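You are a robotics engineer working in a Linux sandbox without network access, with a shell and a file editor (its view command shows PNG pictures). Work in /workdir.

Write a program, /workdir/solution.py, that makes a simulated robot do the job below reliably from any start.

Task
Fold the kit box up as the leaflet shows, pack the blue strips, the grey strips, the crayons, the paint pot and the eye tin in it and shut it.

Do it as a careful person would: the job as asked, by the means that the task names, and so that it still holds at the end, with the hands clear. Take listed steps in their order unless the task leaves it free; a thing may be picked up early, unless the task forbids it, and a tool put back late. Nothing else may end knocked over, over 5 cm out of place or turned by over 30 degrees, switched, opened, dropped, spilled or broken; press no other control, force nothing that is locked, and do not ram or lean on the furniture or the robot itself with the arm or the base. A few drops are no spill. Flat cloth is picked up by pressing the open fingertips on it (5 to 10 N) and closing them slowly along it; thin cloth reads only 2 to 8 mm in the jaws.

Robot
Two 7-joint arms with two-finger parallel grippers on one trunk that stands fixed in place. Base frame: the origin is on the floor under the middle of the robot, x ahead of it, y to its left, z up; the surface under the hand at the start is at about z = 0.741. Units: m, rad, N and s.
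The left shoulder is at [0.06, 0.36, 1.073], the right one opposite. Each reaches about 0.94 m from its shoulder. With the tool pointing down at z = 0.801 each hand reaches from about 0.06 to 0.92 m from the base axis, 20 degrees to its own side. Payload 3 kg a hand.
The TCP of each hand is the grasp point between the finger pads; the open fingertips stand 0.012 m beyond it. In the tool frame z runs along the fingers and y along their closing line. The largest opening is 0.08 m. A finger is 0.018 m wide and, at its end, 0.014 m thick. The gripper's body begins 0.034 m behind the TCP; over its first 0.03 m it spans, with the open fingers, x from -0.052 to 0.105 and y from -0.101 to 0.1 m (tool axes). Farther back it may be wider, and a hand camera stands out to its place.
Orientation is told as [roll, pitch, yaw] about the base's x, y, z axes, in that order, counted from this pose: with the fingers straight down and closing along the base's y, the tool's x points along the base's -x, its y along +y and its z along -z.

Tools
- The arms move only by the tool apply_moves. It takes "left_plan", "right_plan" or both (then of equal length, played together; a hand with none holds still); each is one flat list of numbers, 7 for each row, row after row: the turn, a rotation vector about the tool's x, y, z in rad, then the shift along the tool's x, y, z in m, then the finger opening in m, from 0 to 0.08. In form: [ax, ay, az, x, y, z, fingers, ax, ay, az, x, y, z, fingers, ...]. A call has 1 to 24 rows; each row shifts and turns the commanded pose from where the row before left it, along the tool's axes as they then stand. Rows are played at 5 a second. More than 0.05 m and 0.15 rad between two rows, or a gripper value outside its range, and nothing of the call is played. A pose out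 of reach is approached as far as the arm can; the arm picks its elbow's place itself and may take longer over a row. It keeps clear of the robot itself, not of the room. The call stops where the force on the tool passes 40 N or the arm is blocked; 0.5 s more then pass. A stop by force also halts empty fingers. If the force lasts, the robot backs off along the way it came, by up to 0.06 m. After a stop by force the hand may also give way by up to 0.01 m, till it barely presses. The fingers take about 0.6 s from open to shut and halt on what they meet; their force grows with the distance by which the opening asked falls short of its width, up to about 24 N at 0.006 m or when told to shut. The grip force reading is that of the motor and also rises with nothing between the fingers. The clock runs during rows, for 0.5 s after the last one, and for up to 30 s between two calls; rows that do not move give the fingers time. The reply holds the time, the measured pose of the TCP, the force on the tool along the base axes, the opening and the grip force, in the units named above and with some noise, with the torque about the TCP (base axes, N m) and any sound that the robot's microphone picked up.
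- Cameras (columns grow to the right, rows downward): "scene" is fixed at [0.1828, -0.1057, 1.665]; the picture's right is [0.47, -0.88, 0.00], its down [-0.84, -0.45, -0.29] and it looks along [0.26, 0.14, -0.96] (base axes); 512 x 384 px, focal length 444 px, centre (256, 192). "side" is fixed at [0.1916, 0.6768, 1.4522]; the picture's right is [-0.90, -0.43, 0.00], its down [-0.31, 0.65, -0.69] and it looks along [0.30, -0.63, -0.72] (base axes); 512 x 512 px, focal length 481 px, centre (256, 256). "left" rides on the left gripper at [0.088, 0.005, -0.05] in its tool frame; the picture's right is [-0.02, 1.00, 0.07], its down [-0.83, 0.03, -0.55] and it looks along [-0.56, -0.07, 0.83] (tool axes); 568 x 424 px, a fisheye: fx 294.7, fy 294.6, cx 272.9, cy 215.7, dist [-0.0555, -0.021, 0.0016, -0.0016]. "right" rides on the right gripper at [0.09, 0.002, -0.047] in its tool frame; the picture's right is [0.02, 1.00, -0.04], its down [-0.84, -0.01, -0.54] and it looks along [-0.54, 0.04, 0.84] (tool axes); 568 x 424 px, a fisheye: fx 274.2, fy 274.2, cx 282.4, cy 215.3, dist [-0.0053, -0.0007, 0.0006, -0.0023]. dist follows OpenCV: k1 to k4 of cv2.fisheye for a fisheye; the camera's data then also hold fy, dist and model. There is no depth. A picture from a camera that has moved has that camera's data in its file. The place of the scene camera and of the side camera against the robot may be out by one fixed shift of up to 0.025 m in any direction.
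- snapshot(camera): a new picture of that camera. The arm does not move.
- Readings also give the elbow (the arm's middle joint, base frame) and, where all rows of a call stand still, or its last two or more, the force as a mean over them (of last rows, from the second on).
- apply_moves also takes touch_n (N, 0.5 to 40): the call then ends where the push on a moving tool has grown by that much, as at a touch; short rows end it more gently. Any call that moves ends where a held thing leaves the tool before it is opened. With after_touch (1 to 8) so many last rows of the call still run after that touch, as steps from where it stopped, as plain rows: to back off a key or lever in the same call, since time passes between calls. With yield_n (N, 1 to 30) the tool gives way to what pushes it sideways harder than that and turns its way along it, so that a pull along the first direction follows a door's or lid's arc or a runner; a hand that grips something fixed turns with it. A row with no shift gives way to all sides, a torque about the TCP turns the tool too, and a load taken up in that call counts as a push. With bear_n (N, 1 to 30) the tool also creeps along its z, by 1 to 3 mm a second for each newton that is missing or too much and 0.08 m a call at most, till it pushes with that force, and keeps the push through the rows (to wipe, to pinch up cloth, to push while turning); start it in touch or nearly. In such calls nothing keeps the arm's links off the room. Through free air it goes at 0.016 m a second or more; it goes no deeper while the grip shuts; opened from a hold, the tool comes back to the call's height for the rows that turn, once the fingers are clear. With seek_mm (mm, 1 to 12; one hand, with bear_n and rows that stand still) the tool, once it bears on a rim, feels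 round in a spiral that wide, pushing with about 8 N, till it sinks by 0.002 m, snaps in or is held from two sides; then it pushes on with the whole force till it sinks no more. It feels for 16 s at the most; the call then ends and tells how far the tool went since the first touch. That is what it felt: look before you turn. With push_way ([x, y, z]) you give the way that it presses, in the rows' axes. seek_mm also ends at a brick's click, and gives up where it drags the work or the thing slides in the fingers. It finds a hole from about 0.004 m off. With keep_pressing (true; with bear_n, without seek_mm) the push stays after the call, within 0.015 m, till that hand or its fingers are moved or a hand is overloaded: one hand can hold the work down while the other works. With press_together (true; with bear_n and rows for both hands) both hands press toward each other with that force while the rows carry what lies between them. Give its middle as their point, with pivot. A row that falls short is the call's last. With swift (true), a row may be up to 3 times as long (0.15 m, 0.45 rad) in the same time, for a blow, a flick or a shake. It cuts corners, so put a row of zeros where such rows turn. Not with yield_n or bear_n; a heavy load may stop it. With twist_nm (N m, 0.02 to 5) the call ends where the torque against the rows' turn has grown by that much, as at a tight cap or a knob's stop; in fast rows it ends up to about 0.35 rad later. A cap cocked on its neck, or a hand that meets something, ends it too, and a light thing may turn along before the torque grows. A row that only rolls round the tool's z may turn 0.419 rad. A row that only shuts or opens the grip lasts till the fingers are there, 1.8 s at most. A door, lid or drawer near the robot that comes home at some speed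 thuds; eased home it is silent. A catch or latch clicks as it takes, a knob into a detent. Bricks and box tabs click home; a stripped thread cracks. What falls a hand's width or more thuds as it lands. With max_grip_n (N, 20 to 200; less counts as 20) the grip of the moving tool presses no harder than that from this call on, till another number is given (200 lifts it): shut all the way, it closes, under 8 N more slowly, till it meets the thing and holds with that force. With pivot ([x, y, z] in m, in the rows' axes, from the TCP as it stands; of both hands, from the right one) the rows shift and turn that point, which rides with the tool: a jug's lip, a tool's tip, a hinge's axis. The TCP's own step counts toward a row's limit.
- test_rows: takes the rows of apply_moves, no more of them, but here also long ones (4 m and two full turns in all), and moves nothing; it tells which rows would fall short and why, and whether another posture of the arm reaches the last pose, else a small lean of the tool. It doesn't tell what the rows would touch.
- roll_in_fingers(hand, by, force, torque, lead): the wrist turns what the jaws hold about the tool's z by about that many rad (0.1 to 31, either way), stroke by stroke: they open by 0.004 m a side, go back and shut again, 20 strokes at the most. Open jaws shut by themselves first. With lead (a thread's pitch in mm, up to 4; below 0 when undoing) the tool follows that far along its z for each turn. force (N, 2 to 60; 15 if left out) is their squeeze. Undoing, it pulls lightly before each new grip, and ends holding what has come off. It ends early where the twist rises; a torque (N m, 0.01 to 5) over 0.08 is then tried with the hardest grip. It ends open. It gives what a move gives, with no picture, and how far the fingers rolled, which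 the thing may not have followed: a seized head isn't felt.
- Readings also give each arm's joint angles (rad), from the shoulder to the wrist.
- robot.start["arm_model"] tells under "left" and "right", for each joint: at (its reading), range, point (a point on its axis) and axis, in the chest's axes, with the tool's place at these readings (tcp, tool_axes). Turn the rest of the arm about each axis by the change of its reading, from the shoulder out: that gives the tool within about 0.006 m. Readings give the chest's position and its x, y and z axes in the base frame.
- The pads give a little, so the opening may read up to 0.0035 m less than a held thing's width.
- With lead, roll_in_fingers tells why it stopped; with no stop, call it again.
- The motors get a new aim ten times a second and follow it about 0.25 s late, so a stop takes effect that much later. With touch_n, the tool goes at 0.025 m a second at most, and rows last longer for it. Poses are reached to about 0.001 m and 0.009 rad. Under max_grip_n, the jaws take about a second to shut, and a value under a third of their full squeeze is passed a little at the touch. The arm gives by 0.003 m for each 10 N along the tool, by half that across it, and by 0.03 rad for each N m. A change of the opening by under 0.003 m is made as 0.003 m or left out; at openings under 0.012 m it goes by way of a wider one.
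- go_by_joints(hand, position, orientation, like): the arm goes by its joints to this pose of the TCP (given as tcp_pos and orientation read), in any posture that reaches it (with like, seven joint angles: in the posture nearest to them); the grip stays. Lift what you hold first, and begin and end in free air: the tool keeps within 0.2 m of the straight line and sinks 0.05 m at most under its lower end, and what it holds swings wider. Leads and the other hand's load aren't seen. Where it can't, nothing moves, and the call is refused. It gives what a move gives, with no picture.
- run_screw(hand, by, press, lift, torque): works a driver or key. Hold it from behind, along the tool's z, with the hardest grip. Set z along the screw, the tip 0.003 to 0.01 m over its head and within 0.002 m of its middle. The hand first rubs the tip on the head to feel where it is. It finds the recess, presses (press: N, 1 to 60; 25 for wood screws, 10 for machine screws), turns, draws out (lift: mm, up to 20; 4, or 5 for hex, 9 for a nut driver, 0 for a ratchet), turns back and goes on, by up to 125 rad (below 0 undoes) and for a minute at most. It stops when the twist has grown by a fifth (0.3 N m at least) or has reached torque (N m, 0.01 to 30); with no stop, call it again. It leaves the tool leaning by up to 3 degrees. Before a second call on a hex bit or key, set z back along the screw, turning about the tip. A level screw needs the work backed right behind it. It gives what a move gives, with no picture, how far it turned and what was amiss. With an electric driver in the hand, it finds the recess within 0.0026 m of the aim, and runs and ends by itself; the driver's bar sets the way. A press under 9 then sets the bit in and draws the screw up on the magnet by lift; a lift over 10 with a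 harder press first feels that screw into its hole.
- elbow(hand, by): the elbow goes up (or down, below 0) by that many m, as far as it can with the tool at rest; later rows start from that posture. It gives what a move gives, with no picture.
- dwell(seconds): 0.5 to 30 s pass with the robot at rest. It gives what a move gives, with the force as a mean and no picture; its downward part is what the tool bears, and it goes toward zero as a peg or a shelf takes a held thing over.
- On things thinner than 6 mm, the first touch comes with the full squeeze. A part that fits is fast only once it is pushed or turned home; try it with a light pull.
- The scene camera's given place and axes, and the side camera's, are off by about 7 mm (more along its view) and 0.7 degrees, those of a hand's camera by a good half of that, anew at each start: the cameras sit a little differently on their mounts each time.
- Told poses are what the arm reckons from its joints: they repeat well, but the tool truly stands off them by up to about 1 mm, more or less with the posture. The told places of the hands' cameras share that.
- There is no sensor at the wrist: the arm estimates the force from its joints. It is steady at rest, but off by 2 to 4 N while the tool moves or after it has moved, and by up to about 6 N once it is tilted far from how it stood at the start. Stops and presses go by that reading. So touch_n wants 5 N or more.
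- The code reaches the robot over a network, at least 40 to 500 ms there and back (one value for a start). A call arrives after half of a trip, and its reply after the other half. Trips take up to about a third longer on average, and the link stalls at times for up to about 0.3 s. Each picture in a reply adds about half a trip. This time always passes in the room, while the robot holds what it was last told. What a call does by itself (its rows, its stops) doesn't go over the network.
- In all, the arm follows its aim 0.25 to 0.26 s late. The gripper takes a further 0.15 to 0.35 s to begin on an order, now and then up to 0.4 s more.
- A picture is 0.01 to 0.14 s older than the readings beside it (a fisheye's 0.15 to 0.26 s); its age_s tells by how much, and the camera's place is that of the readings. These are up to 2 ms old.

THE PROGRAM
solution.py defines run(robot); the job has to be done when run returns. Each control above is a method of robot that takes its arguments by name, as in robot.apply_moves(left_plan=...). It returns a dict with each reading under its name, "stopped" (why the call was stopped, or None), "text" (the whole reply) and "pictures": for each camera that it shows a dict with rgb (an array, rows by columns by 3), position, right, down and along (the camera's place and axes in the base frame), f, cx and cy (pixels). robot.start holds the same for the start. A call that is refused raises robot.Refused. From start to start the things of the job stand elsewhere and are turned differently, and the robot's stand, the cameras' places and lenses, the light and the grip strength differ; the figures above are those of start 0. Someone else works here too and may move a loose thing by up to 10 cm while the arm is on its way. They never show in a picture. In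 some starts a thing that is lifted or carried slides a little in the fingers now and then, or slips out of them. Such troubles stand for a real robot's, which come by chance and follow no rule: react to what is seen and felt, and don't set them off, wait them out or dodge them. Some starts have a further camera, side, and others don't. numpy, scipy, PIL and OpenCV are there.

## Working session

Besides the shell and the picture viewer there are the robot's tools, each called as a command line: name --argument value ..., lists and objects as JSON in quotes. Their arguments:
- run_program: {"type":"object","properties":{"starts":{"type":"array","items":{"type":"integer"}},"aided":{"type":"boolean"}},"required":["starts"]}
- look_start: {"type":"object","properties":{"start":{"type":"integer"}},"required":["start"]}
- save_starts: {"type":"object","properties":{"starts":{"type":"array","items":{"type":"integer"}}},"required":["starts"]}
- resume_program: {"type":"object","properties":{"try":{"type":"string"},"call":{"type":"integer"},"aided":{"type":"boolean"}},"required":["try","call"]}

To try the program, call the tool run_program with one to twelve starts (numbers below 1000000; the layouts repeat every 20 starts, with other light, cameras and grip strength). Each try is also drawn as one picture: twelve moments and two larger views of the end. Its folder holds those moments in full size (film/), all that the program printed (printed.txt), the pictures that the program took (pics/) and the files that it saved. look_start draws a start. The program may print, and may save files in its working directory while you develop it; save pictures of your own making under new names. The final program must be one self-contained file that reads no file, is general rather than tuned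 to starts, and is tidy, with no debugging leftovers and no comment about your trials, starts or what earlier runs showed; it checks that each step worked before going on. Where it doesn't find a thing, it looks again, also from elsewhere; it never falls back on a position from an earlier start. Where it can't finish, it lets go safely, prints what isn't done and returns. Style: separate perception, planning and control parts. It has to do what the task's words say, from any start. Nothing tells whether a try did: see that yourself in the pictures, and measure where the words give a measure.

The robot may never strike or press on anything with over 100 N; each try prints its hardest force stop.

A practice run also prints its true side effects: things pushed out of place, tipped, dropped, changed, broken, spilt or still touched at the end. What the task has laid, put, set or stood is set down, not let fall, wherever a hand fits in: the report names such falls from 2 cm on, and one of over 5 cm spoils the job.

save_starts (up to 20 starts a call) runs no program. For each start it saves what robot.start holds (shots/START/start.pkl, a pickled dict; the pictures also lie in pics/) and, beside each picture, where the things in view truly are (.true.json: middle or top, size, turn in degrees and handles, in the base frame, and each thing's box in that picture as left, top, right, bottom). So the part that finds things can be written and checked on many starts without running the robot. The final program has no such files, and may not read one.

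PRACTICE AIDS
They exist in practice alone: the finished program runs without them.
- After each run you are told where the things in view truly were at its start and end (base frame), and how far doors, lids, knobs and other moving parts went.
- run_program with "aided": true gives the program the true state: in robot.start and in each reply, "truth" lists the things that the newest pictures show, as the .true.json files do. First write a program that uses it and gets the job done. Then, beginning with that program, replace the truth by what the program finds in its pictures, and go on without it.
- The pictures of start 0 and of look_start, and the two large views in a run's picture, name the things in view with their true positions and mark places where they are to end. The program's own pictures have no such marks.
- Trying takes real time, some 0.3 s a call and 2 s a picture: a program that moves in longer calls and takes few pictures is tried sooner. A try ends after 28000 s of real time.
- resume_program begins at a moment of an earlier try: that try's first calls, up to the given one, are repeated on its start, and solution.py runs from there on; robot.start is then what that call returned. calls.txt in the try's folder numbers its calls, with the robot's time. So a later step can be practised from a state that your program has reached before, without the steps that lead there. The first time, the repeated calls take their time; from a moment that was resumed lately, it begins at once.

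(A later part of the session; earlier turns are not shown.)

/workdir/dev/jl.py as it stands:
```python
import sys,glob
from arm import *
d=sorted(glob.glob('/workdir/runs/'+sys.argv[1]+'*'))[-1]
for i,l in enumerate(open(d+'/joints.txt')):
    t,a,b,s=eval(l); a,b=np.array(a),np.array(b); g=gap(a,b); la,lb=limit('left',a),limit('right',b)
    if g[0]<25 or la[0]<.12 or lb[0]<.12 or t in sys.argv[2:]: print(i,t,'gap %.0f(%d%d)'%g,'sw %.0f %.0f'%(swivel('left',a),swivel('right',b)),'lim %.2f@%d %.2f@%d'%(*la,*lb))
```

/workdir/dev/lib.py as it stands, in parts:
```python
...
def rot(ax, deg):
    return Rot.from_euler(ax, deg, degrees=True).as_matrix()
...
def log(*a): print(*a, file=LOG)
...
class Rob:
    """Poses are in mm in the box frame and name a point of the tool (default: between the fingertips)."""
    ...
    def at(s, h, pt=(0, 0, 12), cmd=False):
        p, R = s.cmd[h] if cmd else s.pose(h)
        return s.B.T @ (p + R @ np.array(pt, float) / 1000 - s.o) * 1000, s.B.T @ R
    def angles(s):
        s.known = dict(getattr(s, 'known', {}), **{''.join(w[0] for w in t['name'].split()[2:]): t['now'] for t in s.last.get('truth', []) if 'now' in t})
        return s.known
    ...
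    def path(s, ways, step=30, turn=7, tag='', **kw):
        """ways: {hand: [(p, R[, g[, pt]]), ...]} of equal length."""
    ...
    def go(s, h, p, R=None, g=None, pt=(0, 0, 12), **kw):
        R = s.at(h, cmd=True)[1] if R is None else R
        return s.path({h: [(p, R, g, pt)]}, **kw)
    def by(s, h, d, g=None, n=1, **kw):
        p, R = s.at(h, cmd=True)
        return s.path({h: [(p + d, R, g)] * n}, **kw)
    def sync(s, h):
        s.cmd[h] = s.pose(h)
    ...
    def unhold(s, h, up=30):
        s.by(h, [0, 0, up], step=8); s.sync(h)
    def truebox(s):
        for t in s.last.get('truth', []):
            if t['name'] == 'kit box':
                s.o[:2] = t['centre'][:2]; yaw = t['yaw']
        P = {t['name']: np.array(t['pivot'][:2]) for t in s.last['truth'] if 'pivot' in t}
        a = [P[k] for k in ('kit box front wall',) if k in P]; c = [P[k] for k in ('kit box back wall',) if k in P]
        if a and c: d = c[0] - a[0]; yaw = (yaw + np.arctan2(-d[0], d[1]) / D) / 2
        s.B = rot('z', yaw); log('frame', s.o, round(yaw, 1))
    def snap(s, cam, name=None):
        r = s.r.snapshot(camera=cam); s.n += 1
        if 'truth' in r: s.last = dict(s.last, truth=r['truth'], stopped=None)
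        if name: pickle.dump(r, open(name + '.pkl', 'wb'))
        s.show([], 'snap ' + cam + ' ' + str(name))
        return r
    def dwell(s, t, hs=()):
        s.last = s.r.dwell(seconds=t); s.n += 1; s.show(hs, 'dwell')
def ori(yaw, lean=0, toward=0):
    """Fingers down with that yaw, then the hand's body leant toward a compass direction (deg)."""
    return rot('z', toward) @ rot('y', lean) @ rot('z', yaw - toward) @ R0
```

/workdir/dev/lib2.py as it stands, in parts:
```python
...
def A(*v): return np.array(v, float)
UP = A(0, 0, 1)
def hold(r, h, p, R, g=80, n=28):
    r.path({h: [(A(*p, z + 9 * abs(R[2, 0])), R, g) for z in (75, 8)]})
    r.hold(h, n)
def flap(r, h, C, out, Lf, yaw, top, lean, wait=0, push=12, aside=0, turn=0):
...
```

```bash
cd /workdir; cat >> dev/lib2.py <<'E'
NOSE = A(-9, 0, 12)
def behind(Y, z, lean): return (A(0, Y, z), ori(-90, lean, 90), 60, NOSE)
def raise_lid(r):
    L, Rr = H
    def tilted(p, t): return A(0, -78, 0) + rot('x', t) @ (A(*p) - A(0, -78, 0))
    def right(t): return (tilted((0, -73, 20), t), rot('x', t) @ ori(180), 5)
    def left(t, rad, a, lean):
        h = tilted((0, 76.5, 1.5), t); return behind(h[1] + rad * np.cos(a * D), h[2] + rad * np.sin(a * D), lean)
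    r.path({L: [behind(320, 120, 65)]}, tag='wait')
    r.path({Rr: [right(t) for t in np.linspace(2, 30, 12)]}, tag='tilt')
    r.path({L: [left(30, 165, 15, 65)]}, step=15, tag='under')
    r.snap('side')
    r.path({Rr: [right(30 - 30 * k) for k in np.linspace(0, 1, 13)], L: [left(30 - 30 * k, 165, 18 + 37 * k, 65 - 10 * k) for k in np.linspace(0, 1, 13)]}, tag='down')
    r.path({L: [left(0, 165, a, 55) for a in (62, 72)]}, step=10, tag='up')
    for w in ((112, 120, 55), (100, 90, 52), (88, 68, 45), (76, 60, 40)): r.path({L: [behind(*w)]}, step=8, tag='push')
    r.snap('side')
    r.path({L: [behind(*w) for w in ((100, 90, 52), (127, 158, 55))] + [left(0, 165, a, 58) for a in (60, 48, 36)] + [behind(280, 110, 55)]}, step=15, tag='off')
    r.snap('side')
E
cat > dev/e6.py <<'E'
def run(robot):
    r = Rob(robot, (0.465, 0.131, 0.7413), 2.0, 173)
    L, Rr = H
    r.go(L, (0, 390, 120))
    r.by(Rr, [0, 75, 0.5], g=7, step=8, tag='slide'); r.truebox()
    raise_lid(r)
E
./mk e6
```

```text
(no output)
```

resume_program --try "039_start0" --call 173 --aided true

```text
start 0: the program ran to its end; ended at 491 s after 15 calls; force stops 0; side effects: kit box front is still touched; kit box inner is still touched; picture: runs/040_start0/film.png
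truly, at the start (base frame, m): kit box middle [0.48, 0.16, 0.742], turned 0.0 degrees; blue strips middle [0.534, -0.163, 0.757], turned 83.0 degrees; kit box inside top [0.48, 0.162, 0.744], turned 0.0 degrees; grey strips middle [0.601, -0.14, 0.757], turned 68.0 degrees; crayons middle [0.418, -0.084, 0.757], turned 76.0 degrees; paint pot middle [0.501, -0.069, 0.766], turned 143.0 degrees; eye tin middle [0.451, -0.168, 0.759], turned 137.0 degrees; packing board middle [0.502, -0.129, 0.745], turned -106.0 degrees; kit box front wall middle [0.48, 0.06, 0.742], turned to -0.0 degrees (shut 90.0, open 0.0); kit box wall top middle [0.479, 0.033, 0.742], turned to -0.0 degrees (shut 90.0, open 0.0); kit box right side middle [0.585, 0.16, 0.742], turned to 0.0 degrees (shut 90.0, open 0.0); kit box right front ear middle [0.585, 0.057, 0.742], turned to -0.0 degrees (shut 90.0, open 0.0); kit box inner wall middle [0.479, 0.007, 0.742], turned to 0.0 degrees (shut 90.0, open 0.0); kit box left side middle [0.375, 0.161, 0.742], turned to 0.0 degrees (shut 90.0, open 0.0); kit box back wall middle [0.481, 0.261, 0.742], turned to -0.0 degrees (shut 90.0, open 0.0); kit box left front ear middle [0.375, 0.058, 0.742], turned to -0.0 degrees (shut 90.0, open 0.0)
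truly, at the end (base frame, m): kit box middle [0.463, 0.205, 0.744], turned 2.0 degrees; blue strips middle [0.534, -0.163, 0.757], turned 83.0 degrees; kit box inside top [0.463, 0.207, 0.745], turned 2.0 degrees; grey strips middle [0.601, -0.14, 0.757], turned 68.0 degrees; crayons middle [0.418, -0.084, 0.757], turned 76.0 degrees; paint pot middle [0.501, -0.069, 0.766], turned 143.0 degrees; eye tin middle [0.451, -0.168, 0.759], turned 137.0 degrees; kit box inner wall middle [0.465, 0.135, 0.768], turned to 94.8 degrees (shut 90.0, open 0.0); kit box front wall middle [0.465, 0.128, 0.768], turned to 89.5 degrees (shut 90.0, open 0.0); kit box wall top middle [0.465, 0.132, 0.791], turned to 85.8 degrees (shut 90.0, open 0.0); kit box right front ear middle [0.518, 0.133, 0.768], turned to 89.6 degrees (shut 90.0, open 0.0); kit box left front ear middle [0.413, 0.13, 0.768], turned to 89.6 degrees (shut 90.0, open 0.0); kit box lid flap middle [0.455, 0.421, 0.867], turned to 103.6 degrees (shut 90.0, open 0.0); kit box right side middle [0.544, 0.208, 0.768], turned to 89.2 degrees (shut 90.0, open 0.0); kit box left side middle [0.381, 0.202, 0.767], turned to 89.2 degrees (shut 90.0, open 0.0); kit box lid middle [0.457, 0.378, 0.813], turned to 0.3 degrees (shut 90.0, open 0.0)
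truly, parts that move: kit box front wall turns from 90 (shut) to 0 (open) degrees: -0 at the start, -0 to 90.5 on the way, 89.5 at the end; kit box wall top turns from 90 (shut) to 0 (open) degrees: -0 at the start, -0 to 86.4 on the way, 85.8 at the end; kit box right side turns from 90 (shut) to 0 (open) degrees: 0 at the start, 0 to 89.2 on the way, 89.2 at the end; kit box right front ear turns from 90 (shut) to 0 (open) degrees: -0 at the start, -0 to 90 on the way, 89.6 at the end; kit box inner wall turns from 90 (shut) to 0 (open) degrees: 0 at the start, 0 to 94.8 on the way, 94.8 at the end; kit box left side turns from 90 (shut) to 0 (open) degrees: 0 at the start, 0 to 89.2 on the way, 89.2 at the end; kit box back wall turns from 90 (shut) to 0 (open) degrees: -0 at the start, -0.3 to 90.6 on the way, 90.6 at the end; kit box left front ear turns from 90 (shut) to 0 (open) degrees: -0 at the start, -0 to 90 on the way, 89.6 at the end
```

```bash
cd /workdir; ./ll; cd dev; python3 jl.py 040; cat > /workdir/mont <<'E'
#!/usr/bin/env python3
import sys,glob,cv2,numpy as np
d=sorted(glob.glob('/workdir/runs/'+(sys.argv[1] if len(sys.argv)>1 else '')+'*'))[-1]
fs=sorted(glob.glob(d+'/pics/*'+(sys.argv[2] if len(sys.argv)>2 else '')+'.png'))
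if len(sys.argv)>3: fs=eval('fs['+sys.argv[3]+']')
ims=[cv2.copyMakeBorder(cv2.imread(f),0,200,0,100,0)[:max(cv2.imread(g).shape[0] for g in fs),:max(cv2.imread(g).shape[1] for g in fs)] for f in fs]
k=2 if len(ims)==4 else min(3,len(ims)); ims+=[ims[0]*0]*(-len(ims)%k)
cv2.imwrite('/tmp/a.png',np.vstack([np.hstack(ims[i:i+k]) for i in range(0,len(ims),k)])); print([f.split('/')[-1] for f in fs])
E
chmod +x /workdir/mont; /workdir/mont
```

```text
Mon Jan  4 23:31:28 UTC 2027
/workdir/runs/040_start0
#174  | l [ -0.9 389.8 120.1] F[ 1.1  0.5 -0.2] g0.0 | fw=90 iw=94 lbe=92 lfe=90 ls=89 rbe=95 rfe=90 rs=89 wt=86 | box[0. 0. 1.] y2 t0
#175 slide | r [ 0.4  1.1 20.5] F[-0.8 -1.2  2.7] g9.7 | lf=104 | box[ 1. 74.  2.] y2 t0
frame [0.463  0.205  0.7413] 2.0
#176 wait | l [ -1.5 323.7 112.9] F[-0.1  1.4 -2. ] g60.1 ERR[-1.5 -0.1  1.1] 0.2 |  | box[0. 0. 2.] y2 t0
#177 tilt | r [ -0.1 -83.3  20.9] F[-3.4 -2.9  0.5] g9.7 |  | box[ -0. -11.  41.] y2 t30
#178 under | l [  0.9 218.1 112.3] F[ 0.7  0.9 -2.3] g60.1 |  | box[ -0. -11.  41.] y2 t29
#180 down | r [ -1.  -73.1  21.5] F[-0.2 -1.2  1.1] g9.7 ERR[-1.  -0.1  1.5] 0.5 | l [ -0.2 176.4 129.6] F[-1.3  0.1  0. ] g60.1 | l=12 llw=91 rlw=91 | box[-1.  1.  6.] y2 t2
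#181 up | l [  1.1 132.7 151.1] F[ 1.1  0.7 -2.1] g60.1 | 
#182 push | l [  1.1 117.3 111.7] F[ 0.6  0.5 -1.7] g60.1 | l=10
#183 push | l [ -0.5 106.3  83.3] F[-0.1  0.8 -1.6] g60.1 | bw=70 l=7
#184 push | l [-0.  95.1 62.2] F[ 2.2  1.9 -0.8] g60.1 | bw=78 l=4 | box[-1.  0.  5.] y2 t2
#185 push | l [-0.6 83.8 54.7] F[0.9 3.6 0.6] g60.1 | bw=91 | box[-1.  0.  3.] y2 t0
#187 off | l [  0.3 284.3 103.7] F[ 1.2  1.  -1.7] g60.1 | l=0 | box[0. 0. 3.] y2 t0
['229_side.png', '237_side.png', '239_side.png']
```

View /tmp/a.png

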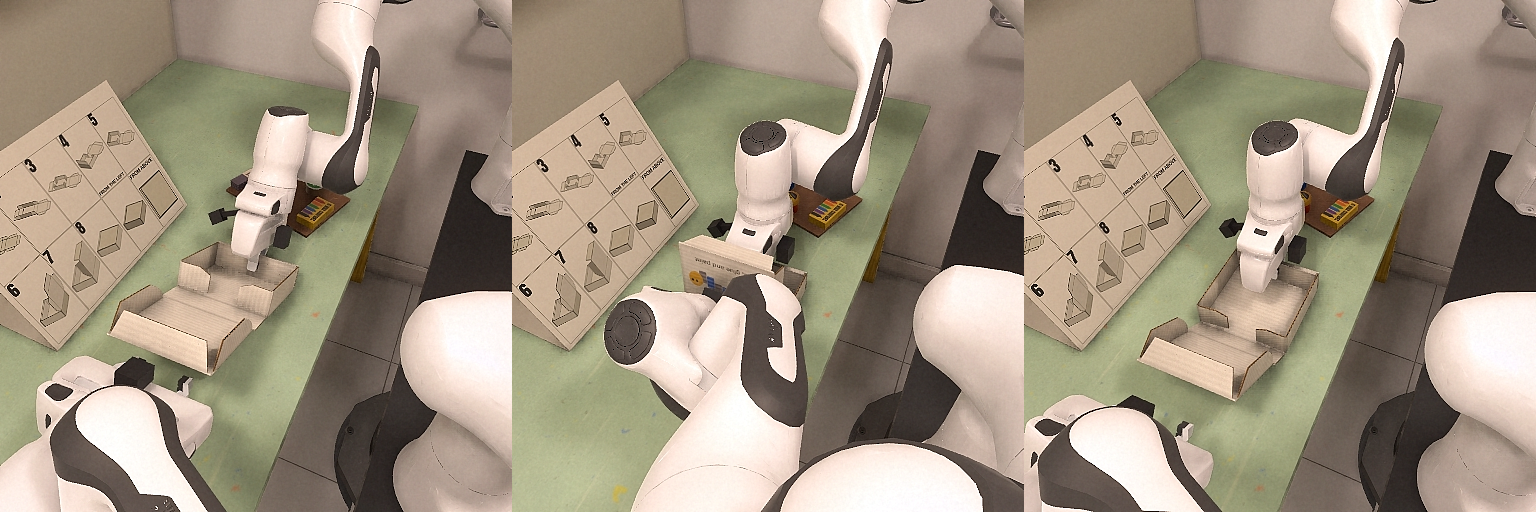

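```bash
cd /workdir
cat >> dev/lib2.py <<'E'
def shut(r):
    L, Rr = H
    R = ori(90, 30, -90)
    r.path({Rr: [((0, -68, z), R, 60, NOSE) for z in (110, 61)]})
    r.hold(Rr, 10)
    def left(rad, a, lean): return behind(76.5 + rad * np.cos(a * D), 1.5 + rad * np.sin(a * D), lean)
    def on(t, h):
        lean = np.interp(t, (10, 45, 75), (48, 40, 15)); e = 1.5 + 18 * np.sin(max(0, lean - 90 + t) * D)
        return behind(76.5 - h * np.sin(t * D) + e * np.cos(t * D), 48.5 + h * np.cos(t * D) + e * np.sin(t * D), lean)
    r.path({L: [behind(280, 80, 55), left(165, 26, 55)]})
    r.path({L: [left(165, a, 55) for a in (36, 48, 60, 72)] + [behind(112, 120, 55), behind(98, 88, 52), on(8, 35)]}, step=12, tag='up')
    for t, h in ((25, 36), (40, 38), (50, 42), (60, 46), (70, 52), (76, 56), (82, 60), (86, 62), (90, 64), (92, 65)):
        r.path({L: [on(t, h)]}, step=3, tag='shut%d' % t)
        if t in (50, 76): r.snap('side'); r.snap('right')
E
cat > dev/e6.py <<'E'
def run(robot):
    r = Rob(robot, (0.463, 0.205, 0.7413), 2.0, 188)
    L, Rr = H
    r.by(Rr, [0, 0, -1.5]); r.by(Rr, [0, 0, 0], g=40); r.by(Rr, [0, 0, 80])
    shut(r)
    r.by(L, [0, 0, 60], step=3, tag='off')
    r.unhold(Rr); r.by(Rr, [0, -30, 60])
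    r.dwell(3)
    r.snap('side'); r.snap('right')
E
./mk e6
```

```text
(no output)
```

resume_program --try "040_start0" --call 188 --aided true

```text
start 0: the program ran to its end; ended at 534 s after 28 calls; force stops 0; side effects: kit box lid is still touched; picture: runs/041_start0/film.png
truly, at the start (base frame, m): kit box middle [0.48, 0.16, 0.742], turned 0.0 degrees; blue strips middle [0.534, -0.163, 0.757], turned 83.0 degrees; kit box inside top [0.48, 0.162, 0.744], turned 0.0 degrees; grey strips middle [0.601, -0.14, 0.757], turned 68.0 degrees; crayons middle [0.418, -0.084, 0.757], turned 76.0 degrees; paint pot middle [0.501, -0.069, 0.766], turned 143.0 degrees; eye tin middle [0.451, -0.168, 0.759], turned 137.0 degrees; packing board middle [0.502, -0.129, 0.745], turned -106.0 degrees; kit box front wall middle [0.48, 0.06, 0.742], turned to -0.0 degrees (shut 90.0, open 0.0); kit box wall top middle [0.479, 0.033, 0.742], turned to -0.0 degrees (shut 90.0, open 0.0); kit box right side middle [0.585, 0.16, 0.742], turned to 0.0 degrees (shut 90.0, open 0.0); kit box right front ear middle [0.585, 0.057, 0.742], turned to -0.0 degrees (shut 90.0, open 0.0); kit box inner wall middle [0.479, 0.007, 0.742], turned to 0.0 degrees (shut 90.0, open 0.0); kit box left side middle [0.375, 0.161, 0.742], turned to 0.0 degrees (shut 90.0, open 0.0); kit box back wall middle [0.481, 0.261, 0.742], turned to -0.0 degrees (shut 90.0, open 0.0); kit box left front ear middle [0.375, 0.058, 0.742], turned to -0.0 degrees (shut 90.0, open 0.0)
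truly, at the end (base frame, m): kit box middle [0.463, 0.204, 0.742], turned 2.0 degrees; kit box inside top [0.463, 0.205, 0.744], turned 2.0 degrees; grey strips middle [0.601, -0.14, 0.757], turned 68.0 degrees; crayons middle [0.418, -0.084, 0.757], turned 76.0 degrees; kit box lid middle [0.462, 0.235, 0.836], turned to 60.1 degrees (shut 90.0, open 0.0); kit box lid flap middle [0.464, 0.173, 0.866], turned to 103.2 degrees (shut 90.0, open 0.0); kit box right lid wing middle [0.539, 0.224, 0.824], turned to 90.9 degrees (shut 90.0, open 0.0); kit box left lid wing middle [0.386, 0.219, 0.824], turned to 90.5 degrees (shut 90.0, open 0.0); kit box wall top middle [0.466, 0.13, 0.79], turned to 83.8 degrees (shut 90.0, open 0.0); kit box back wall middle [0.46, 0.285, 0.766], turned to 78.7 degrees (shut 90.0, open 0.0); kit box right back ear middle [0.516, 0.279, 0.766], turned to 88.9 degrees (shut 90.0, open 0.0); kit box left back ear middle [0.405, 0.275, 0.766], turned to 88.7 degrees (shut 90.0, open 0.0); kit box front wall middle [0.466, 0.127, 0.766], turned to 89.4 degrees (shut 90.0, open 0.0); kit box inner wall middle [0.466, 0.134, 0.767], turned to 95.2 degrees (shut 90.0, open 0.0); kit box right side middle [0.545, 0.206, 0.766], turned to 89.3 degrees (shut 90.0, open 0.0); kit box left side middle [0.381, 0.201, 0.766], turned to 89.2 degrees (shut 90.0, open 0.0)
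truly, parts that move: kit box front wall turns from 90 (shut) to 0 (open) degrees: -0 at the start, -0 to 90.5 on the way, 89.4 at the end; kit box wall top turns from 90 (shut) to 0 (open) degrees: -0 at the start, -0 to 86.3 on the way, 83.8 at the end; kit box right side turns from 90 (shut) to 0 (open) degrees: 0 at the start, 0 to 89.3 on the way, 89.3 at the end; kit box right front ear turns from 90 (shut) to 0 (open) degrees: -0 at the start, -0 to -0 on the way, -0 at the end; kit box inner wall turns from 90 (shut) to 0 (open) degrees: 0 at the start, 0 to 95.2 on the way, 95.2 at the end; kit box left side turns from 90 (shut) to 0 (open) degrees: 0 at the start, 0 to 89.2 on the way, 89.2 at the end; kit box back wall turns from 90 (shut) to 0 (open) degrees: -0 at the start, -1.4 to 90.7 on the way, 78.7 at the end; kit box left front ear turns from 90 (shut) to 0 (open) degrees: -0 at the start, -0 to -0 on the way, -0 at the end
```

```bash
cd /workdir; ./ll; ./mont; cd dev; python3 jl.py 041
```

```text
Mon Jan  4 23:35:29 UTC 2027
/workdir/runs/041_start0
#189  | r [ -0.6 -72.9  20.6] F[-0.6  0.1  0.5] g10.1 | fw=90 iw=95 lbe=91 lf=104 llw=91 ls=89 rbe=95 rlw=91 rs=89 wt=84 | box[0. 0. 1.] y2 t0
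#195  | l [ -0.3 229.4  66.1] F[ 1.5 -0.2 -3.1] g60.1 | bw=35
#196 up | l [-0.2 79.4 77.7] F[-0.1  4.  -0.5] g60.1 | bw=91 l=7
#197 shut25 | l [-0.3 70.  76.3] F[1.6 5.1 0.2] g60.1 | l=22 lbe=94
#198 shut40 | l [-0.2 60.3 73.4] F[ 1.6  3.5 -0.8] g59.7 | l=38 | box[0. 0. 2.] y2 t1
#199 shut50 | l [-0.1 52.9 71.9] F[-0.3  4.2 -0.1] g60.1 | l=48 | box[0. 0. 2.] y2 t0
#202 shut60 | l [ 0.3 45.2 69.6] F[-0.1  2.8  0. ] g59.7 | l=58 | box[-0. -1.  1.] y2 t0
#203 shut70 | l [-0.2 35.5 65.5] F[1.7 1.6 1.8] g60.1 | l=68
#204 shut76 | l [ 0.2 31.6 61.3] F[0.9 2.3 1.7] g59.7 | l=75
#207 shut82 | l [-0.3 26.8 58.3] F[0.1 2.3 1.6] g60.1 | l=80
#208 shut86 | l [ 0.1 24.  55.3] F[0.7 2.6 2.3] g60.1 | l=85
#209 shut90 | l [ 0.2 21.7 52.6] F[-0.4  2.   1. ] g60.1 | l=89
#210 shut92 | l [ 0.6 21.  51.2] F[-0.4  1.8  2.5] g60.1 | l=90
#211 off | l [  0.6  21.3 109.9] F[-0.3  0.1 -0.1] g60.1 | bw=79 l=60 lbe=89 rbe=89 | box[0. 0. 1.] y2 t0
#212  | r [  0.3 -75.5  77.3] F[-4.3 -3.8  2.5] g60.1 ERR[ 0.2 -0.5 -3.3] 0.1 |  | box[-0. -1.  1.] y2 t0
#214 dwell | 
['241_side.png', '254_side.png', '255_right.png', '259_side.png', '260_right.png', '269_side.png', '270_right.png']
```

View /tmp/a.png

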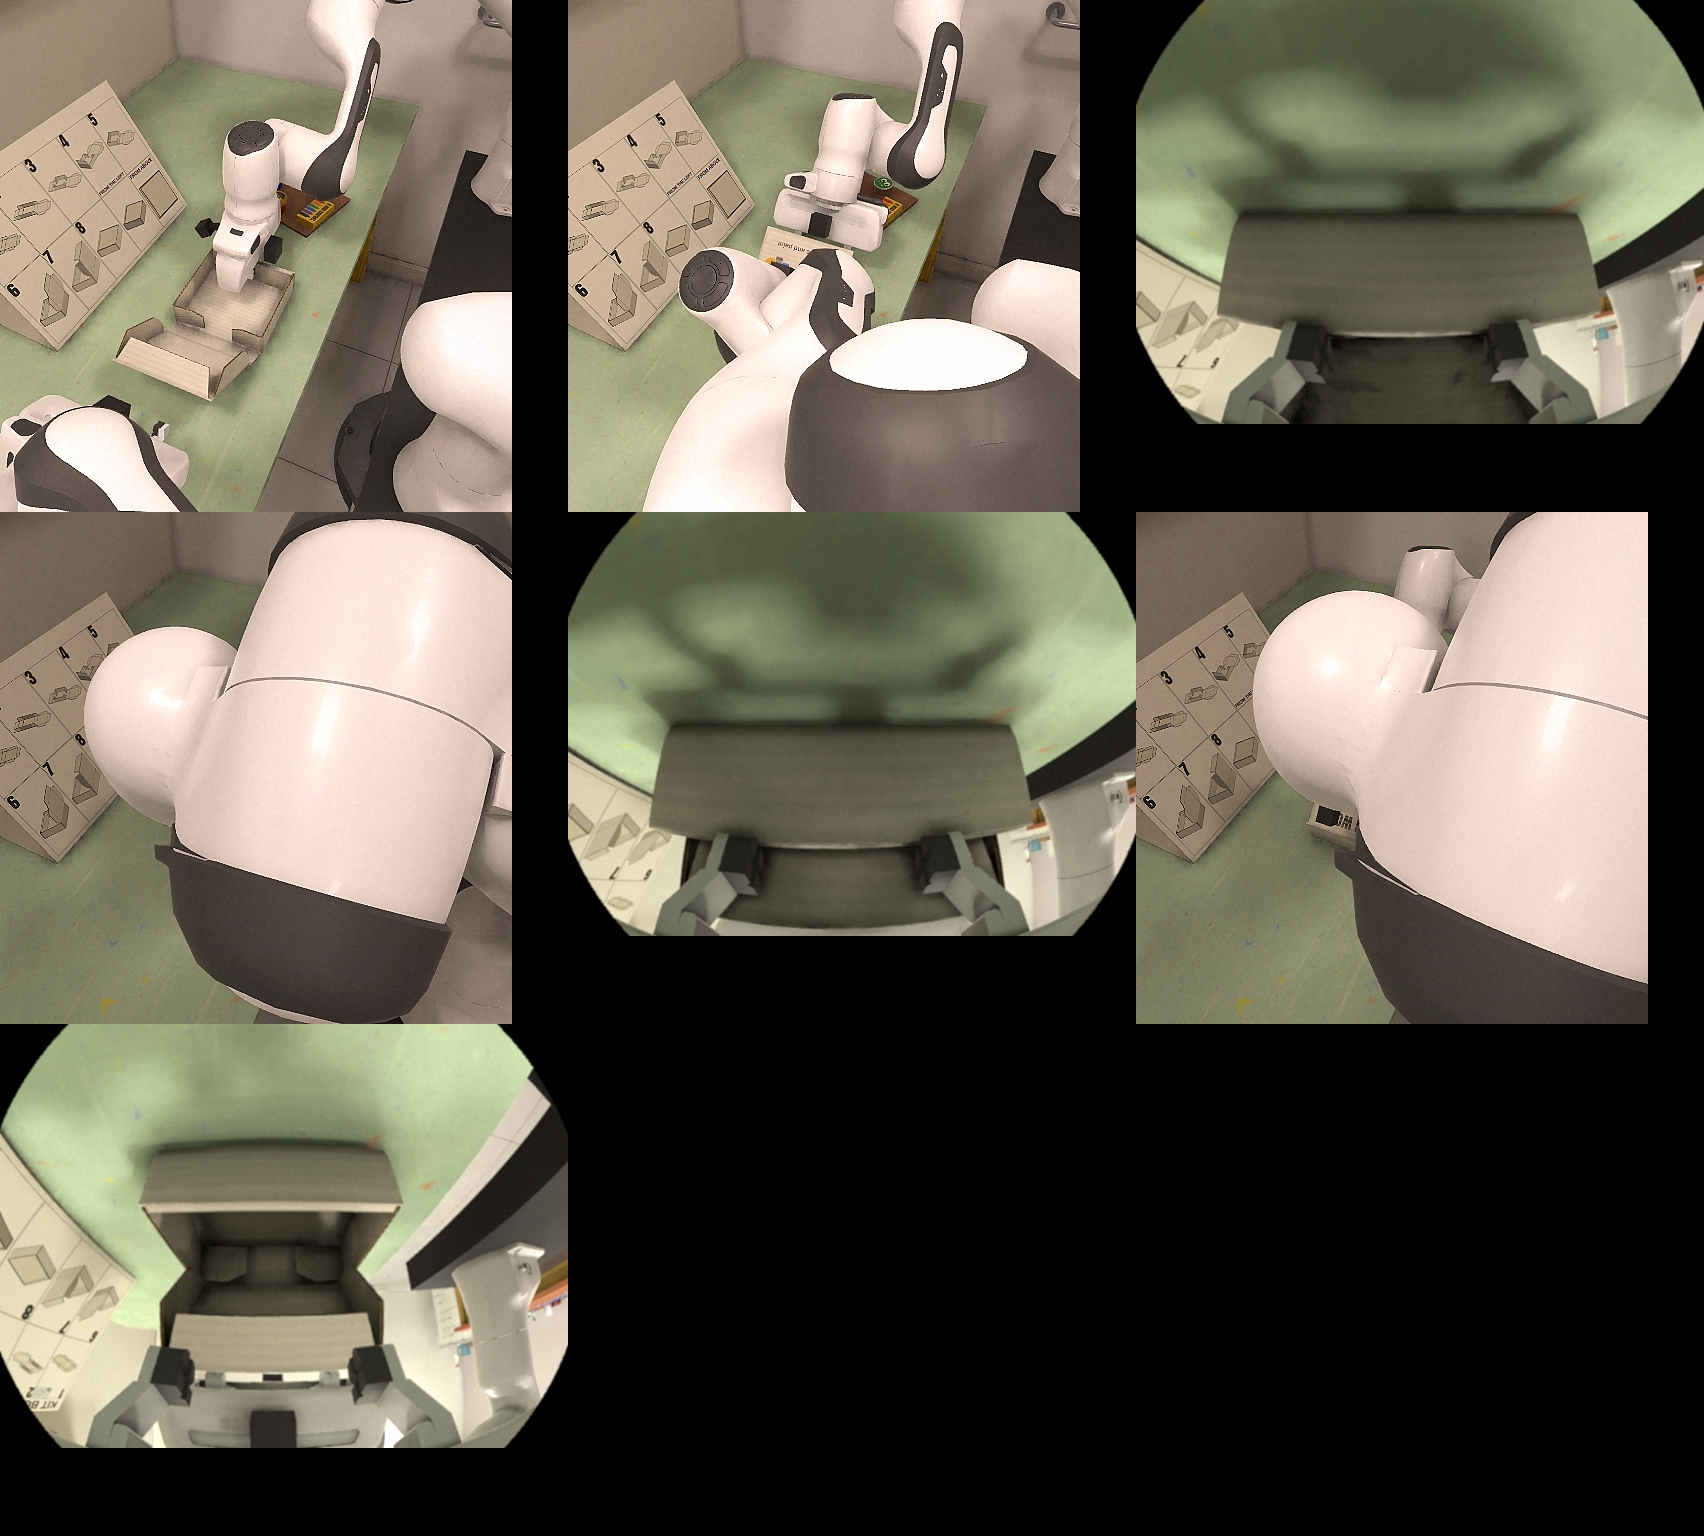

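```bash
cd /workdir; cat > dev/e6.py <<'E'
def run(robot):
    r = Rob(robot, (0.463, 0.204, 0.7413), 2.0, 210)
    L, Rr = H
    p, R = r.at(L)
    for f in (6, 12):
        r.by(L, [0, 0, 0], n=8, bear_n=f, push_way=[float(x) for x in -r.cmd[L][1][2]]); log(r.angles())
    for T in (1, 30, 60, 120):
        r.go(L, p + UP * 8, R); r.sync(L); r.go(L, p, R)
        for k in range(max(1, T // 30)): r.dwell(min(T, 30))
        log(r.angles()['l'], r.last['left_mean force'])
        r.go(L, p + (0, 4, 32), R, step=3); r.dwell(1); log(T, r.angles(), r.last['left_mean force'])
        r.go(L, p + (0, 16, 26), R, step=3)
E
./mk e6
```

```text
(no output)
```

resume_program --try "041_start0" --call 210 --aided true

```text
start 0: the program ran to its end; ended at 775 s after 30 calls; force stops 0; side effects: kit box roll is still touched; kit box lid is still touched; picture: runs/042_start0/film.png
truly, at the start (base frame, m): kit box middle [0.48, 0.16, 0.742], turned 0.0 degrees; blue strips middle [0.534, -0.163, 0.757], turned 83.0 degrees; kit box inside top [0.48, 0.162, 0.744], turned 0.0 degrees; grey strips middle [0.601, -0.14, 0.757], turned 68.0 degrees; crayons middle [0.418, -0.084, 0.757], turned 76.0 degrees; paint pot middle [0.501, -0.069, 0.766], turned 143.0 degrees; eye tin middle [0.451, -0.168, 0.759], turned 137.0 degrees; packing board middle [0.502, -0.129, 0.745], turned -106.0 degrees; kit box front wall middle [0.48, 0.06, 0.742], turned to -0.0 degrees (shut 90.0, open 0.0); kit box wall top middle [0.479, 0.033, 0.742], turned to -0.0 degrees (shut 90.0, open 0.0); kit box right side middle [0.585, 0.16, 0.742], turned to 0.0 degrees (shut 90.0, open 0.0); kit box right front ear middle [0.585, 0.057, 0.742], turned to -0.0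 degrees (shut 90.0, open 0.0); kit box inner wall middle [0.479, 0.007, 0.742], turned to 0.0 degrees (shut 90.0, open 0.0); kit box left side middle [0.375, 0.161, 0.742], turned to 0.0 degrees (shut 90.0, open 0.0); kit box back wall middle [0.481, 0.261, 0.742], turned to -0.0 degrees (shut 90.0, open 0.0); kit box left front ear middle [0.375, 0.058, 0.742], turned to -0.0 degrees (shut 90.0, open 0.0)
truly, at the end (base frame, m): kit box middle [0.463, 0.205, 0.742], turned 2.0 degrees; blue strips middle [0.534, -0.163, 0.757], turned 83.0 degrees; kit box inside top [0.463, 0.207, 0.744], turned 2.0 degrees; grey strips middle [0.601, -0.14, 0.757], turned 68.0 degrees; crayons middle [0.418, -0.084, 0.757], turned 76.0 degrees; paint pot middle [0.501, -0.069, 0.766], turned 143.0 degrees; eye tin middle [0.451, -0.168, 0.759], turned 137.0 degrees; kit box wall top middle [0.466, 0.132, 0.79], turned to 83.8 degrees (shut 90.0, open 0.0); kit box lid middle [0.463, 0.224, 0.823], turned to 68.0 degrees (shut 90.0, open 0.0); kit box front wall middle [0.466, 0.129, 0.766], turned to 89.4 degrees (shut 90.0, open 0.0); kit box inner wall middle [0.466, 0.136, 0.767], turned to 95.3 degrees (shut 90.0, open 0.0); kit box lid flap middle [0.465, 0.156, 0.838], turned to 103.2 degrees (shut 90.0, open 0.0); kit box back wall middle [0.46, 0.284, 0.766], turned to 83.7 degrees (shut 90.0, open 0.0); kit box right lid wing middle [0.54, 0.216, 0.809], turned to 90.6 degrees (shut 90.0, open 0.0); kit box left lid wing middle [0.386, 0.21, 0.809], turned to 89.9 degrees (shut 90.0, open 0.0); kit box right back ear middle [0.516, 0.281, 0.766], turned to 89.1 degrees (shut 90.0, open 0.0)
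truly, parts that move: kit box front wall turns from 90 (shut) to 0 (open) degrees: -0 at the start, -0 to 90.5 on the way, 89.4 at the end; kit box wall top turns from 90 (shut) to 0 (open) degrees: -0 at the start, -0 to 85.8 on the way, 83.8 at the end; kit box right side turns from 90 (shut) to 0 (open) degrees: 0 at the start, 0 to 89.2 on the way, 89.2 at the end; kit box right front ear turns from 90 (shut) to 0 (open) degrees: -0 at the start, -0 to 90.1 on the way, 89.6 at the end; kit box inner wall turns from 90 (shut) to 0 (open) degrees: 0 at the start, 0 to 95.3 on the way, 95.3 at the end; kit box left side turns from 90 (shut) to 0 (open) degrees: 0 at the start, 0 to 89.2 on the way, 89.2 at the end; kit box back wall turns from 90 (shut) to 0 (open) degrees: -0 at the start, -0 to 90.7 on the way, 83.7 at the end; kit box left front ear turns from 90 (shut) to 0 (open) degrees: -0 at the start, -0 to -0 on the way, -0 at the end
```

```bash
cd /workdir; ./ll | grep -v "dwell | $"
```

```text
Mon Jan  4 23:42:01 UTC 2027
/workdir/runs/042_start0
#211  | l [ 0.4 22.2 49.4] F[-0.1  1.1  5.5] g60.1 | bw=91 fw=90 iw=95 l=92 lbe=93 lf=103 rbe=95 rfe=90 rlw=91 wt=84 | box[0. 0. 1.] y2 t0
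{'wt': 83.9, 'l': 92.5, 'fw': 90.2, 'iw': 95.2, 'lf': 103.3, 'rfe': 89.9, 'bw': 90.7, 'rbe': 94.8, 'lbe': 93.0, 'rlw': 91.2}
{'wt': 83.9, 'l': 92.5, 'fw': 90.1, 'iw': 95.2, 'lf': 103.5, 'rfe': 89.9, 'bw': 90.7, 'rbe': 94.9, 'lbe': 93.1, 'rlw': 91.2}
#213  | l [ 0.2 22.2 55.6] F[ 1.   0.2 -0.9] g60.1 ERR[-0.6  0.  -3.7] 0.1 | l=87 llw=90
#214  | l [ 1.9 21.5 51.8] F[ 0.2 -0.6  0.5] g59.7 | l=90
90.0 [0.39, -0.89, 0.86]
#216  | l [ 0.1 26.7 83.4] F[-0.  -0.6  0.2] g60.1 | bw=84 l=67 lbe=89
1 {'wt': 83.9, 'l': 67.4, 'fw': 90.1, 'iw': 95.2, 'lf': 103.3, 'rfe': 89.9, 'bw': 83.5, 'rbe': 94.7, 'lbe': 89.3, 'rlw': 91.2, 'llw': 90.5} [-0.22, -0.43, 0.23]
#219  | l [ 0.2 22.5 59.1] F[0.2 1.2 0.5] g60.1 | bw=90 l=81 | box[0. 1. 1.] y2 t0
#220  | l [ 1.  22.  51.7] F[ 1.7  0.2 -0.2] g59.7 | l=91 rbe=90
90.9 [1.81, 0.4, -0.2]
#222  | l [ 0.5 25.2 83.3] F[0.6 0.4 1.3] g60.1 | bw=84 l=68
30 {'wt': 83.8, 'l': 68.0, 'fw': 89.4, 'iw': 95.2, 'lf': 103.3, 'rfe': 89.6, 'bw': 83.7, 'rbe': 89.4, 'lbe': 90.1, 'rlw': 90.9, 'llw': 90.2} [0.81, 0.58, 1.11]
#225  | l [ 0.6 21.4 59.6] F[0.7 1.2 0.3] g60.1 | bw=90 l=80
#226  | l [ 1.2 22.6 51.4] F[ 0.1 -0.1  1.2] g59.7 | bw=88 l=92
92.6 [-0.53, 0.71, 0.86]
#229  | l [ 1.4 25.8 83.2] F[ 1.6 -0.2 -2. ] g60.1 | bw=84 l=68
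60 {'wt': 83.8, 'l': 67.9, 'fw': 89.4, 'iw': 95.2, 'lf': 103.3, 'rfe': 89.6, 'bw': 83.6, 'rbe': 89.2, 'lbe': 90.1, 'rlw': 90.8, 'llw': 90.1} [1.96, -0.1, -2.18]
#232  | l [ 0.3 21.8 59.1] F[1.2 2.4 0.6] g60.1 | bw=90 l=81
#233  | l [ 1.3 22.6 51.5] F[0.  0.7 0.6] g60.1 | l=92
91.7 [0.55, 0.97, 0.58]
#238  | l [ 1.3 25.3 83.4] F[0.4 0.6 0.6] g60.1 | bw=84 l=68
120 {'wt': 83.8, 'l': 68.0, 'fw': 89.4, 'iw': 95.3, 'lf': 103.2, 'rfe': 89.6, 'bw': 83.7, 'rbe': 89.2, 'lbe': 90.0, 'rlw': 90.7, 'llw': 90.0} [0.34, 0.94, 0.25]
```

```bash
cd /workdir
python3 - <<'E'
s=open('dev/lib2.py').read()
s=s[:s.index('def shut(')]+'''def shut(r):
    L, Rr = H
    R = ori(90, 40, -90)
    r.path({Rr: [((0, Y, z), R, 70, NOSE) for Y, z in ((-90, 110), (-90, 41), (-78.5, 41))]})
    def behind(Y, z, lean): return (A(20, Y, z), ori(-90, lean, 90), 70, NOSE)
    def left(rad, a, lean): return behind(76.5 + rad * np.cos(a * D), 1.5 + rad * np.sin(a * D), lean)
    def lid(t, h, e=1.5): return 76.5 - h * np.sin(t * D) + e * np.cos(t * D), 48.5 + h * np.cos(t * D) + e * np.sin(t * D)
    def on(t, h): return behind(*lid(t, h), np.interp(t, (10, 45, 70), (48, 40, 20)))
    r.path({L: [behind(280, 80, 55), left(165, 26, 55)]})
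    r.path({L: [left(165, a, 55) for a in (36, 48, 60, 72)] + [behind(112, 120, 55), behind(98, 88, 52), on(8, 35)]}, step=12, tag='up')
    r.path({L: [on(t, h) for t, h in ((16, 36), (25, 37), (33, 39), (40, 42), (46, 46), (52, 52), (58, 60), (64, 68), (70, 75))]}, step=4, tag='ajar')
    r.snap('right')
    PA = A(0, -35, 12)
    def astride(t, yaw, roll):
        return A(-22 + 7 * np.sin(-yaw * D), *lid(t, 66 - 7 * np.cos(yaw * D))), rot('x', t - 90) @ rot('z', yaw) @ rot('x', -roll) @ ori(0), 70, PA
    r.path({L: [astride(70, y, 0) for y in np.linspace(-90, 0, 14)] + [astride(70, 0, 8)]}, tag='turn')
    R = ori(90, 33, -90)
    def nose(t, a, d):
        b = (a - 90 + t) * D; Y, z = lid(t, 143.5, 0)
        return A(-15, Y + 2 - d * np.cos(b) - 1.5 * np.sin(b), z - d * np.sin(b) + 1.5 * np.cos(b)), R, 60, NOSE
    r.path({Rr: [((-15, -115, 50), ori(90, 40, -90), 60, NOSE), ((-15, -115, 95), R, 60, NOSE), nose(70, 35, 31)]}, tag='round')
    for aa in ((50, 60, 70), (80, 90), (100, 108)):
        r.path({Rr: [nose(70, a, np.interp(a, (55, 108), (31, 26))) for a in aa]}, tag='tuck')
    n = nose(67.5 + 5, 108, 26)
    r.path({Rr: [n], L: [astride(72.5, 0, 8)]}, tag='both')
    r.path({Rr: [n], L: [astride(77.5, 0, 8)]}, step=2, tag='in')
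    r.path({Rr: [(n[0] + (0, -8, 0),) + n[1:]], L: [astride(80, 0, 8)]}, step=3, tag='in')
    r.path({Rr: [(n[0] + (0, -40, 10),) + n[1:]], L: [astride(85, 0, 8)]}, step=10, tag='in')
    r.path({L: [astride(92, 0, 8)]}, step=2, tag='home')
    r.dwell(20)
'''
s=s.replace("""    r.snap('side')
    r.path({L: [behind(*w) for w in ((100""","""    r.dwell(15)
    r.path({L: [behind(*w) for w in ((100""").replace("""tag='under')
    r.snap('side')""","tag='under')").replace("""tag='off')
    r.snap('side')""","tag='off')")
open('dev/lib2.py','w').write(s)
E
cat > dev/e6.py <<'E'
def run(robot):
    r = Rob(robot, (0.467, 0.133, 0.7413), 2.0, 154)
    L, Rr = H
    flap(r, L, (30, 267), 90, 38.5, 0, 118, 22)
    r.unhold(Rr); r.by(Rr, [0, 0, 70]); r.truebox()
    r.go(L, (0, 390, 120))
    r.path({Rr: [((0, -73, 90), ori(180), 40), ((0, -73, 20), ori(180), 40), ((0, -73, 20), ori(180), 7)]})
    r.by(Rr, [0, 75, 0.5], g=7, step=8, tag='slide'); r.truebox()
    raise_lid(r)
    r.by(Rr, [0, 0, -1.5]); r.by(Rr, [0, 0, 0], g=40); r.by(Rr, [0, 0, 80], tag='free'); r.truebox()
    shut(r)
    r.by(L, [0, 4, 60], step=3, tag='off')
    log(r.angles()); r.dwell(30); log(r.angles())
    r.snap('right')
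E
./mk e6
```

```text
(no output)
```

resume_program --try "039_start0" --call 154 --aided true

```text
start 0: the program ran to its end; ended at 575 s after 51 calls; force stops 4, the hardest at 52 N; side effects: kit box lid is still touched; picture: runs/043_start0/film.png
truly, at the start (base frame, m): kit box middle [0.48, 0.16, 0.742], turned 0.0 degrees; blue strips middle [0.534, -0.163, 0.757], turned 83.0 degrees; kit box inside top [0.48, 0.162, 0.744], turned 0.0 degrees; grey strips middle [0.601, -0.14, 0.757], turned 68.0 degrees; crayons middle [0.418, -0.084, 0.757], turned 76.0 degrees; paint pot middle [0.501, -0.069, 0.766], turned 143.0 degrees; eye tin middle [0.451, -0.168, 0.759], turned 137.0 degrees; packing board middle [0.502, -0.129, 0.745], turned -106.0 degrees; kit box front wall middle [0.48, 0.06, 0.742], turned to -0.0 degrees (shut 90.0, open 0.0); kit box wall top middle [0.479, 0.033, 0.742], turned to -0.0 degrees (shut 90.0, open 0.0); kit box right side middle [0.585, 0.16, 0.742], turned to 0.0 degrees (shut 90.0, open 0.0); kit box right front ear middle [0.585, 0.057, 0.742], turned to -0.0 degrees (shut 90.0, open 0.0); kit box inner wall middle [0.479, 0.007, 0.742], turned to 0.0 degrees (shut 90.0, open 0.0); kit box left side middle [0.375, 0.161, 0.742], turned to 0.0 degrees (shut 90.0, open 0.0); kit box back wall middle [0.481, 0.261, 0.742], turned to -0.0 degrees (shut 90.0, open 0.0); kit box left front ear middle [0.375, 0.058, 0.742], turned to -0.0 degrees (shut 90.0, open 0.0)
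truly, at the end (base frame, m): kit box middle [0.393, 0.242, 0.742], turned 26.0 degrees; blue strips middle [0.534, -0.163, 0.757], turned 83.0 degrees; kit box inside top [0.393, 0.244, 0.744], turned 26.0 degrees; grey strips middle [0.601, -0.14, 0.757], turned 68.0 degrees; crayons middle [0.418, -0.084, 0.757], turned 76.0 degrees; paint pot middle [0.501, -0.069, 0.766], turned 143.0 degrees; kit box right lid wing middle [0.461, 0.281, 0.803], turned to 88.3 degrees (shut 90.0, open 0.0); kit box lid middle [0.386, 0.257, 0.818], turned to 71.5 degrees (shut 90.0, open 0.0); kit box lid flap middle [0.421, 0.185, 0.86], turned to -19.8 degrees (shut 90.0, open 0.0); kit box wall top middle [0.425, 0.176, 0.79], turned to 83.8 degrees (shut 90.0, open 0.0); kit box right side middle [0.467, 0.278, 0.766], turned to 89.8 degrees (shut 90.0, open 0.0); kit box front wall middle [0.427, 0.173, 0.766], turned to 89.4 degrees (shut 90.0, open 0.0); kit box inner wall middle [0.423, 0.18, 0.767], turned to 95.2 degrees (shut 90.0, open 0.0); kit box left front ear middle [0.378, 0.154, 0.766], turned to 89.6 degrees (shut 90.0, open 0.0); kit box right back ear middle [0.411, 0.333, 0.766], turned to 89.4 degrees (shut 90.0, open 0.0); kit box back wall middle [0.359, 0.314, 0.766], turned to 84.5 degrees (shut 90.0, open 0.0)
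truly, parts that move: kit box front wall turns from 90 (shut) to 0 (open) degrees: -0 at the start, -0 to 90.5 on the way, 89.4 at the end; kit box wall top turns from 90 (shut) to 0 (open) degrees: -0 at the start, -0 to 86.4 on the way, 83.8 at the end; kit box right side turns from 90 (shut) to 0 (open) degrees: 0 at the start, 0 to 89.8 on the way, 89.8 at the end; kit box right front ear turns from 90 (shut) to 0 (open) degrees: -0 at the start, -0 to 90 on the way, 89.6 at the end; kit box inner wall turns from 90 (shut) to 0 (open) degrees: 0 at the start, 0 to 95.2 on the way, 95.2 at the end; kit box left side turns from 90 (shut) to 0 (open) degrees: 0 at the start, 0 to 89.2 on the way, 89.2 at the end; kit box back wall turns from 90 (shut) to 0 (open) degrees: -0 at the start, -0.3 to 90.7 on the way, 84.5 at the end; kit box left front ear turns from 90 (shut) to 0 (open) degrees: -0 at the start, -0 to 90 on the way, 89.6 at the end
```

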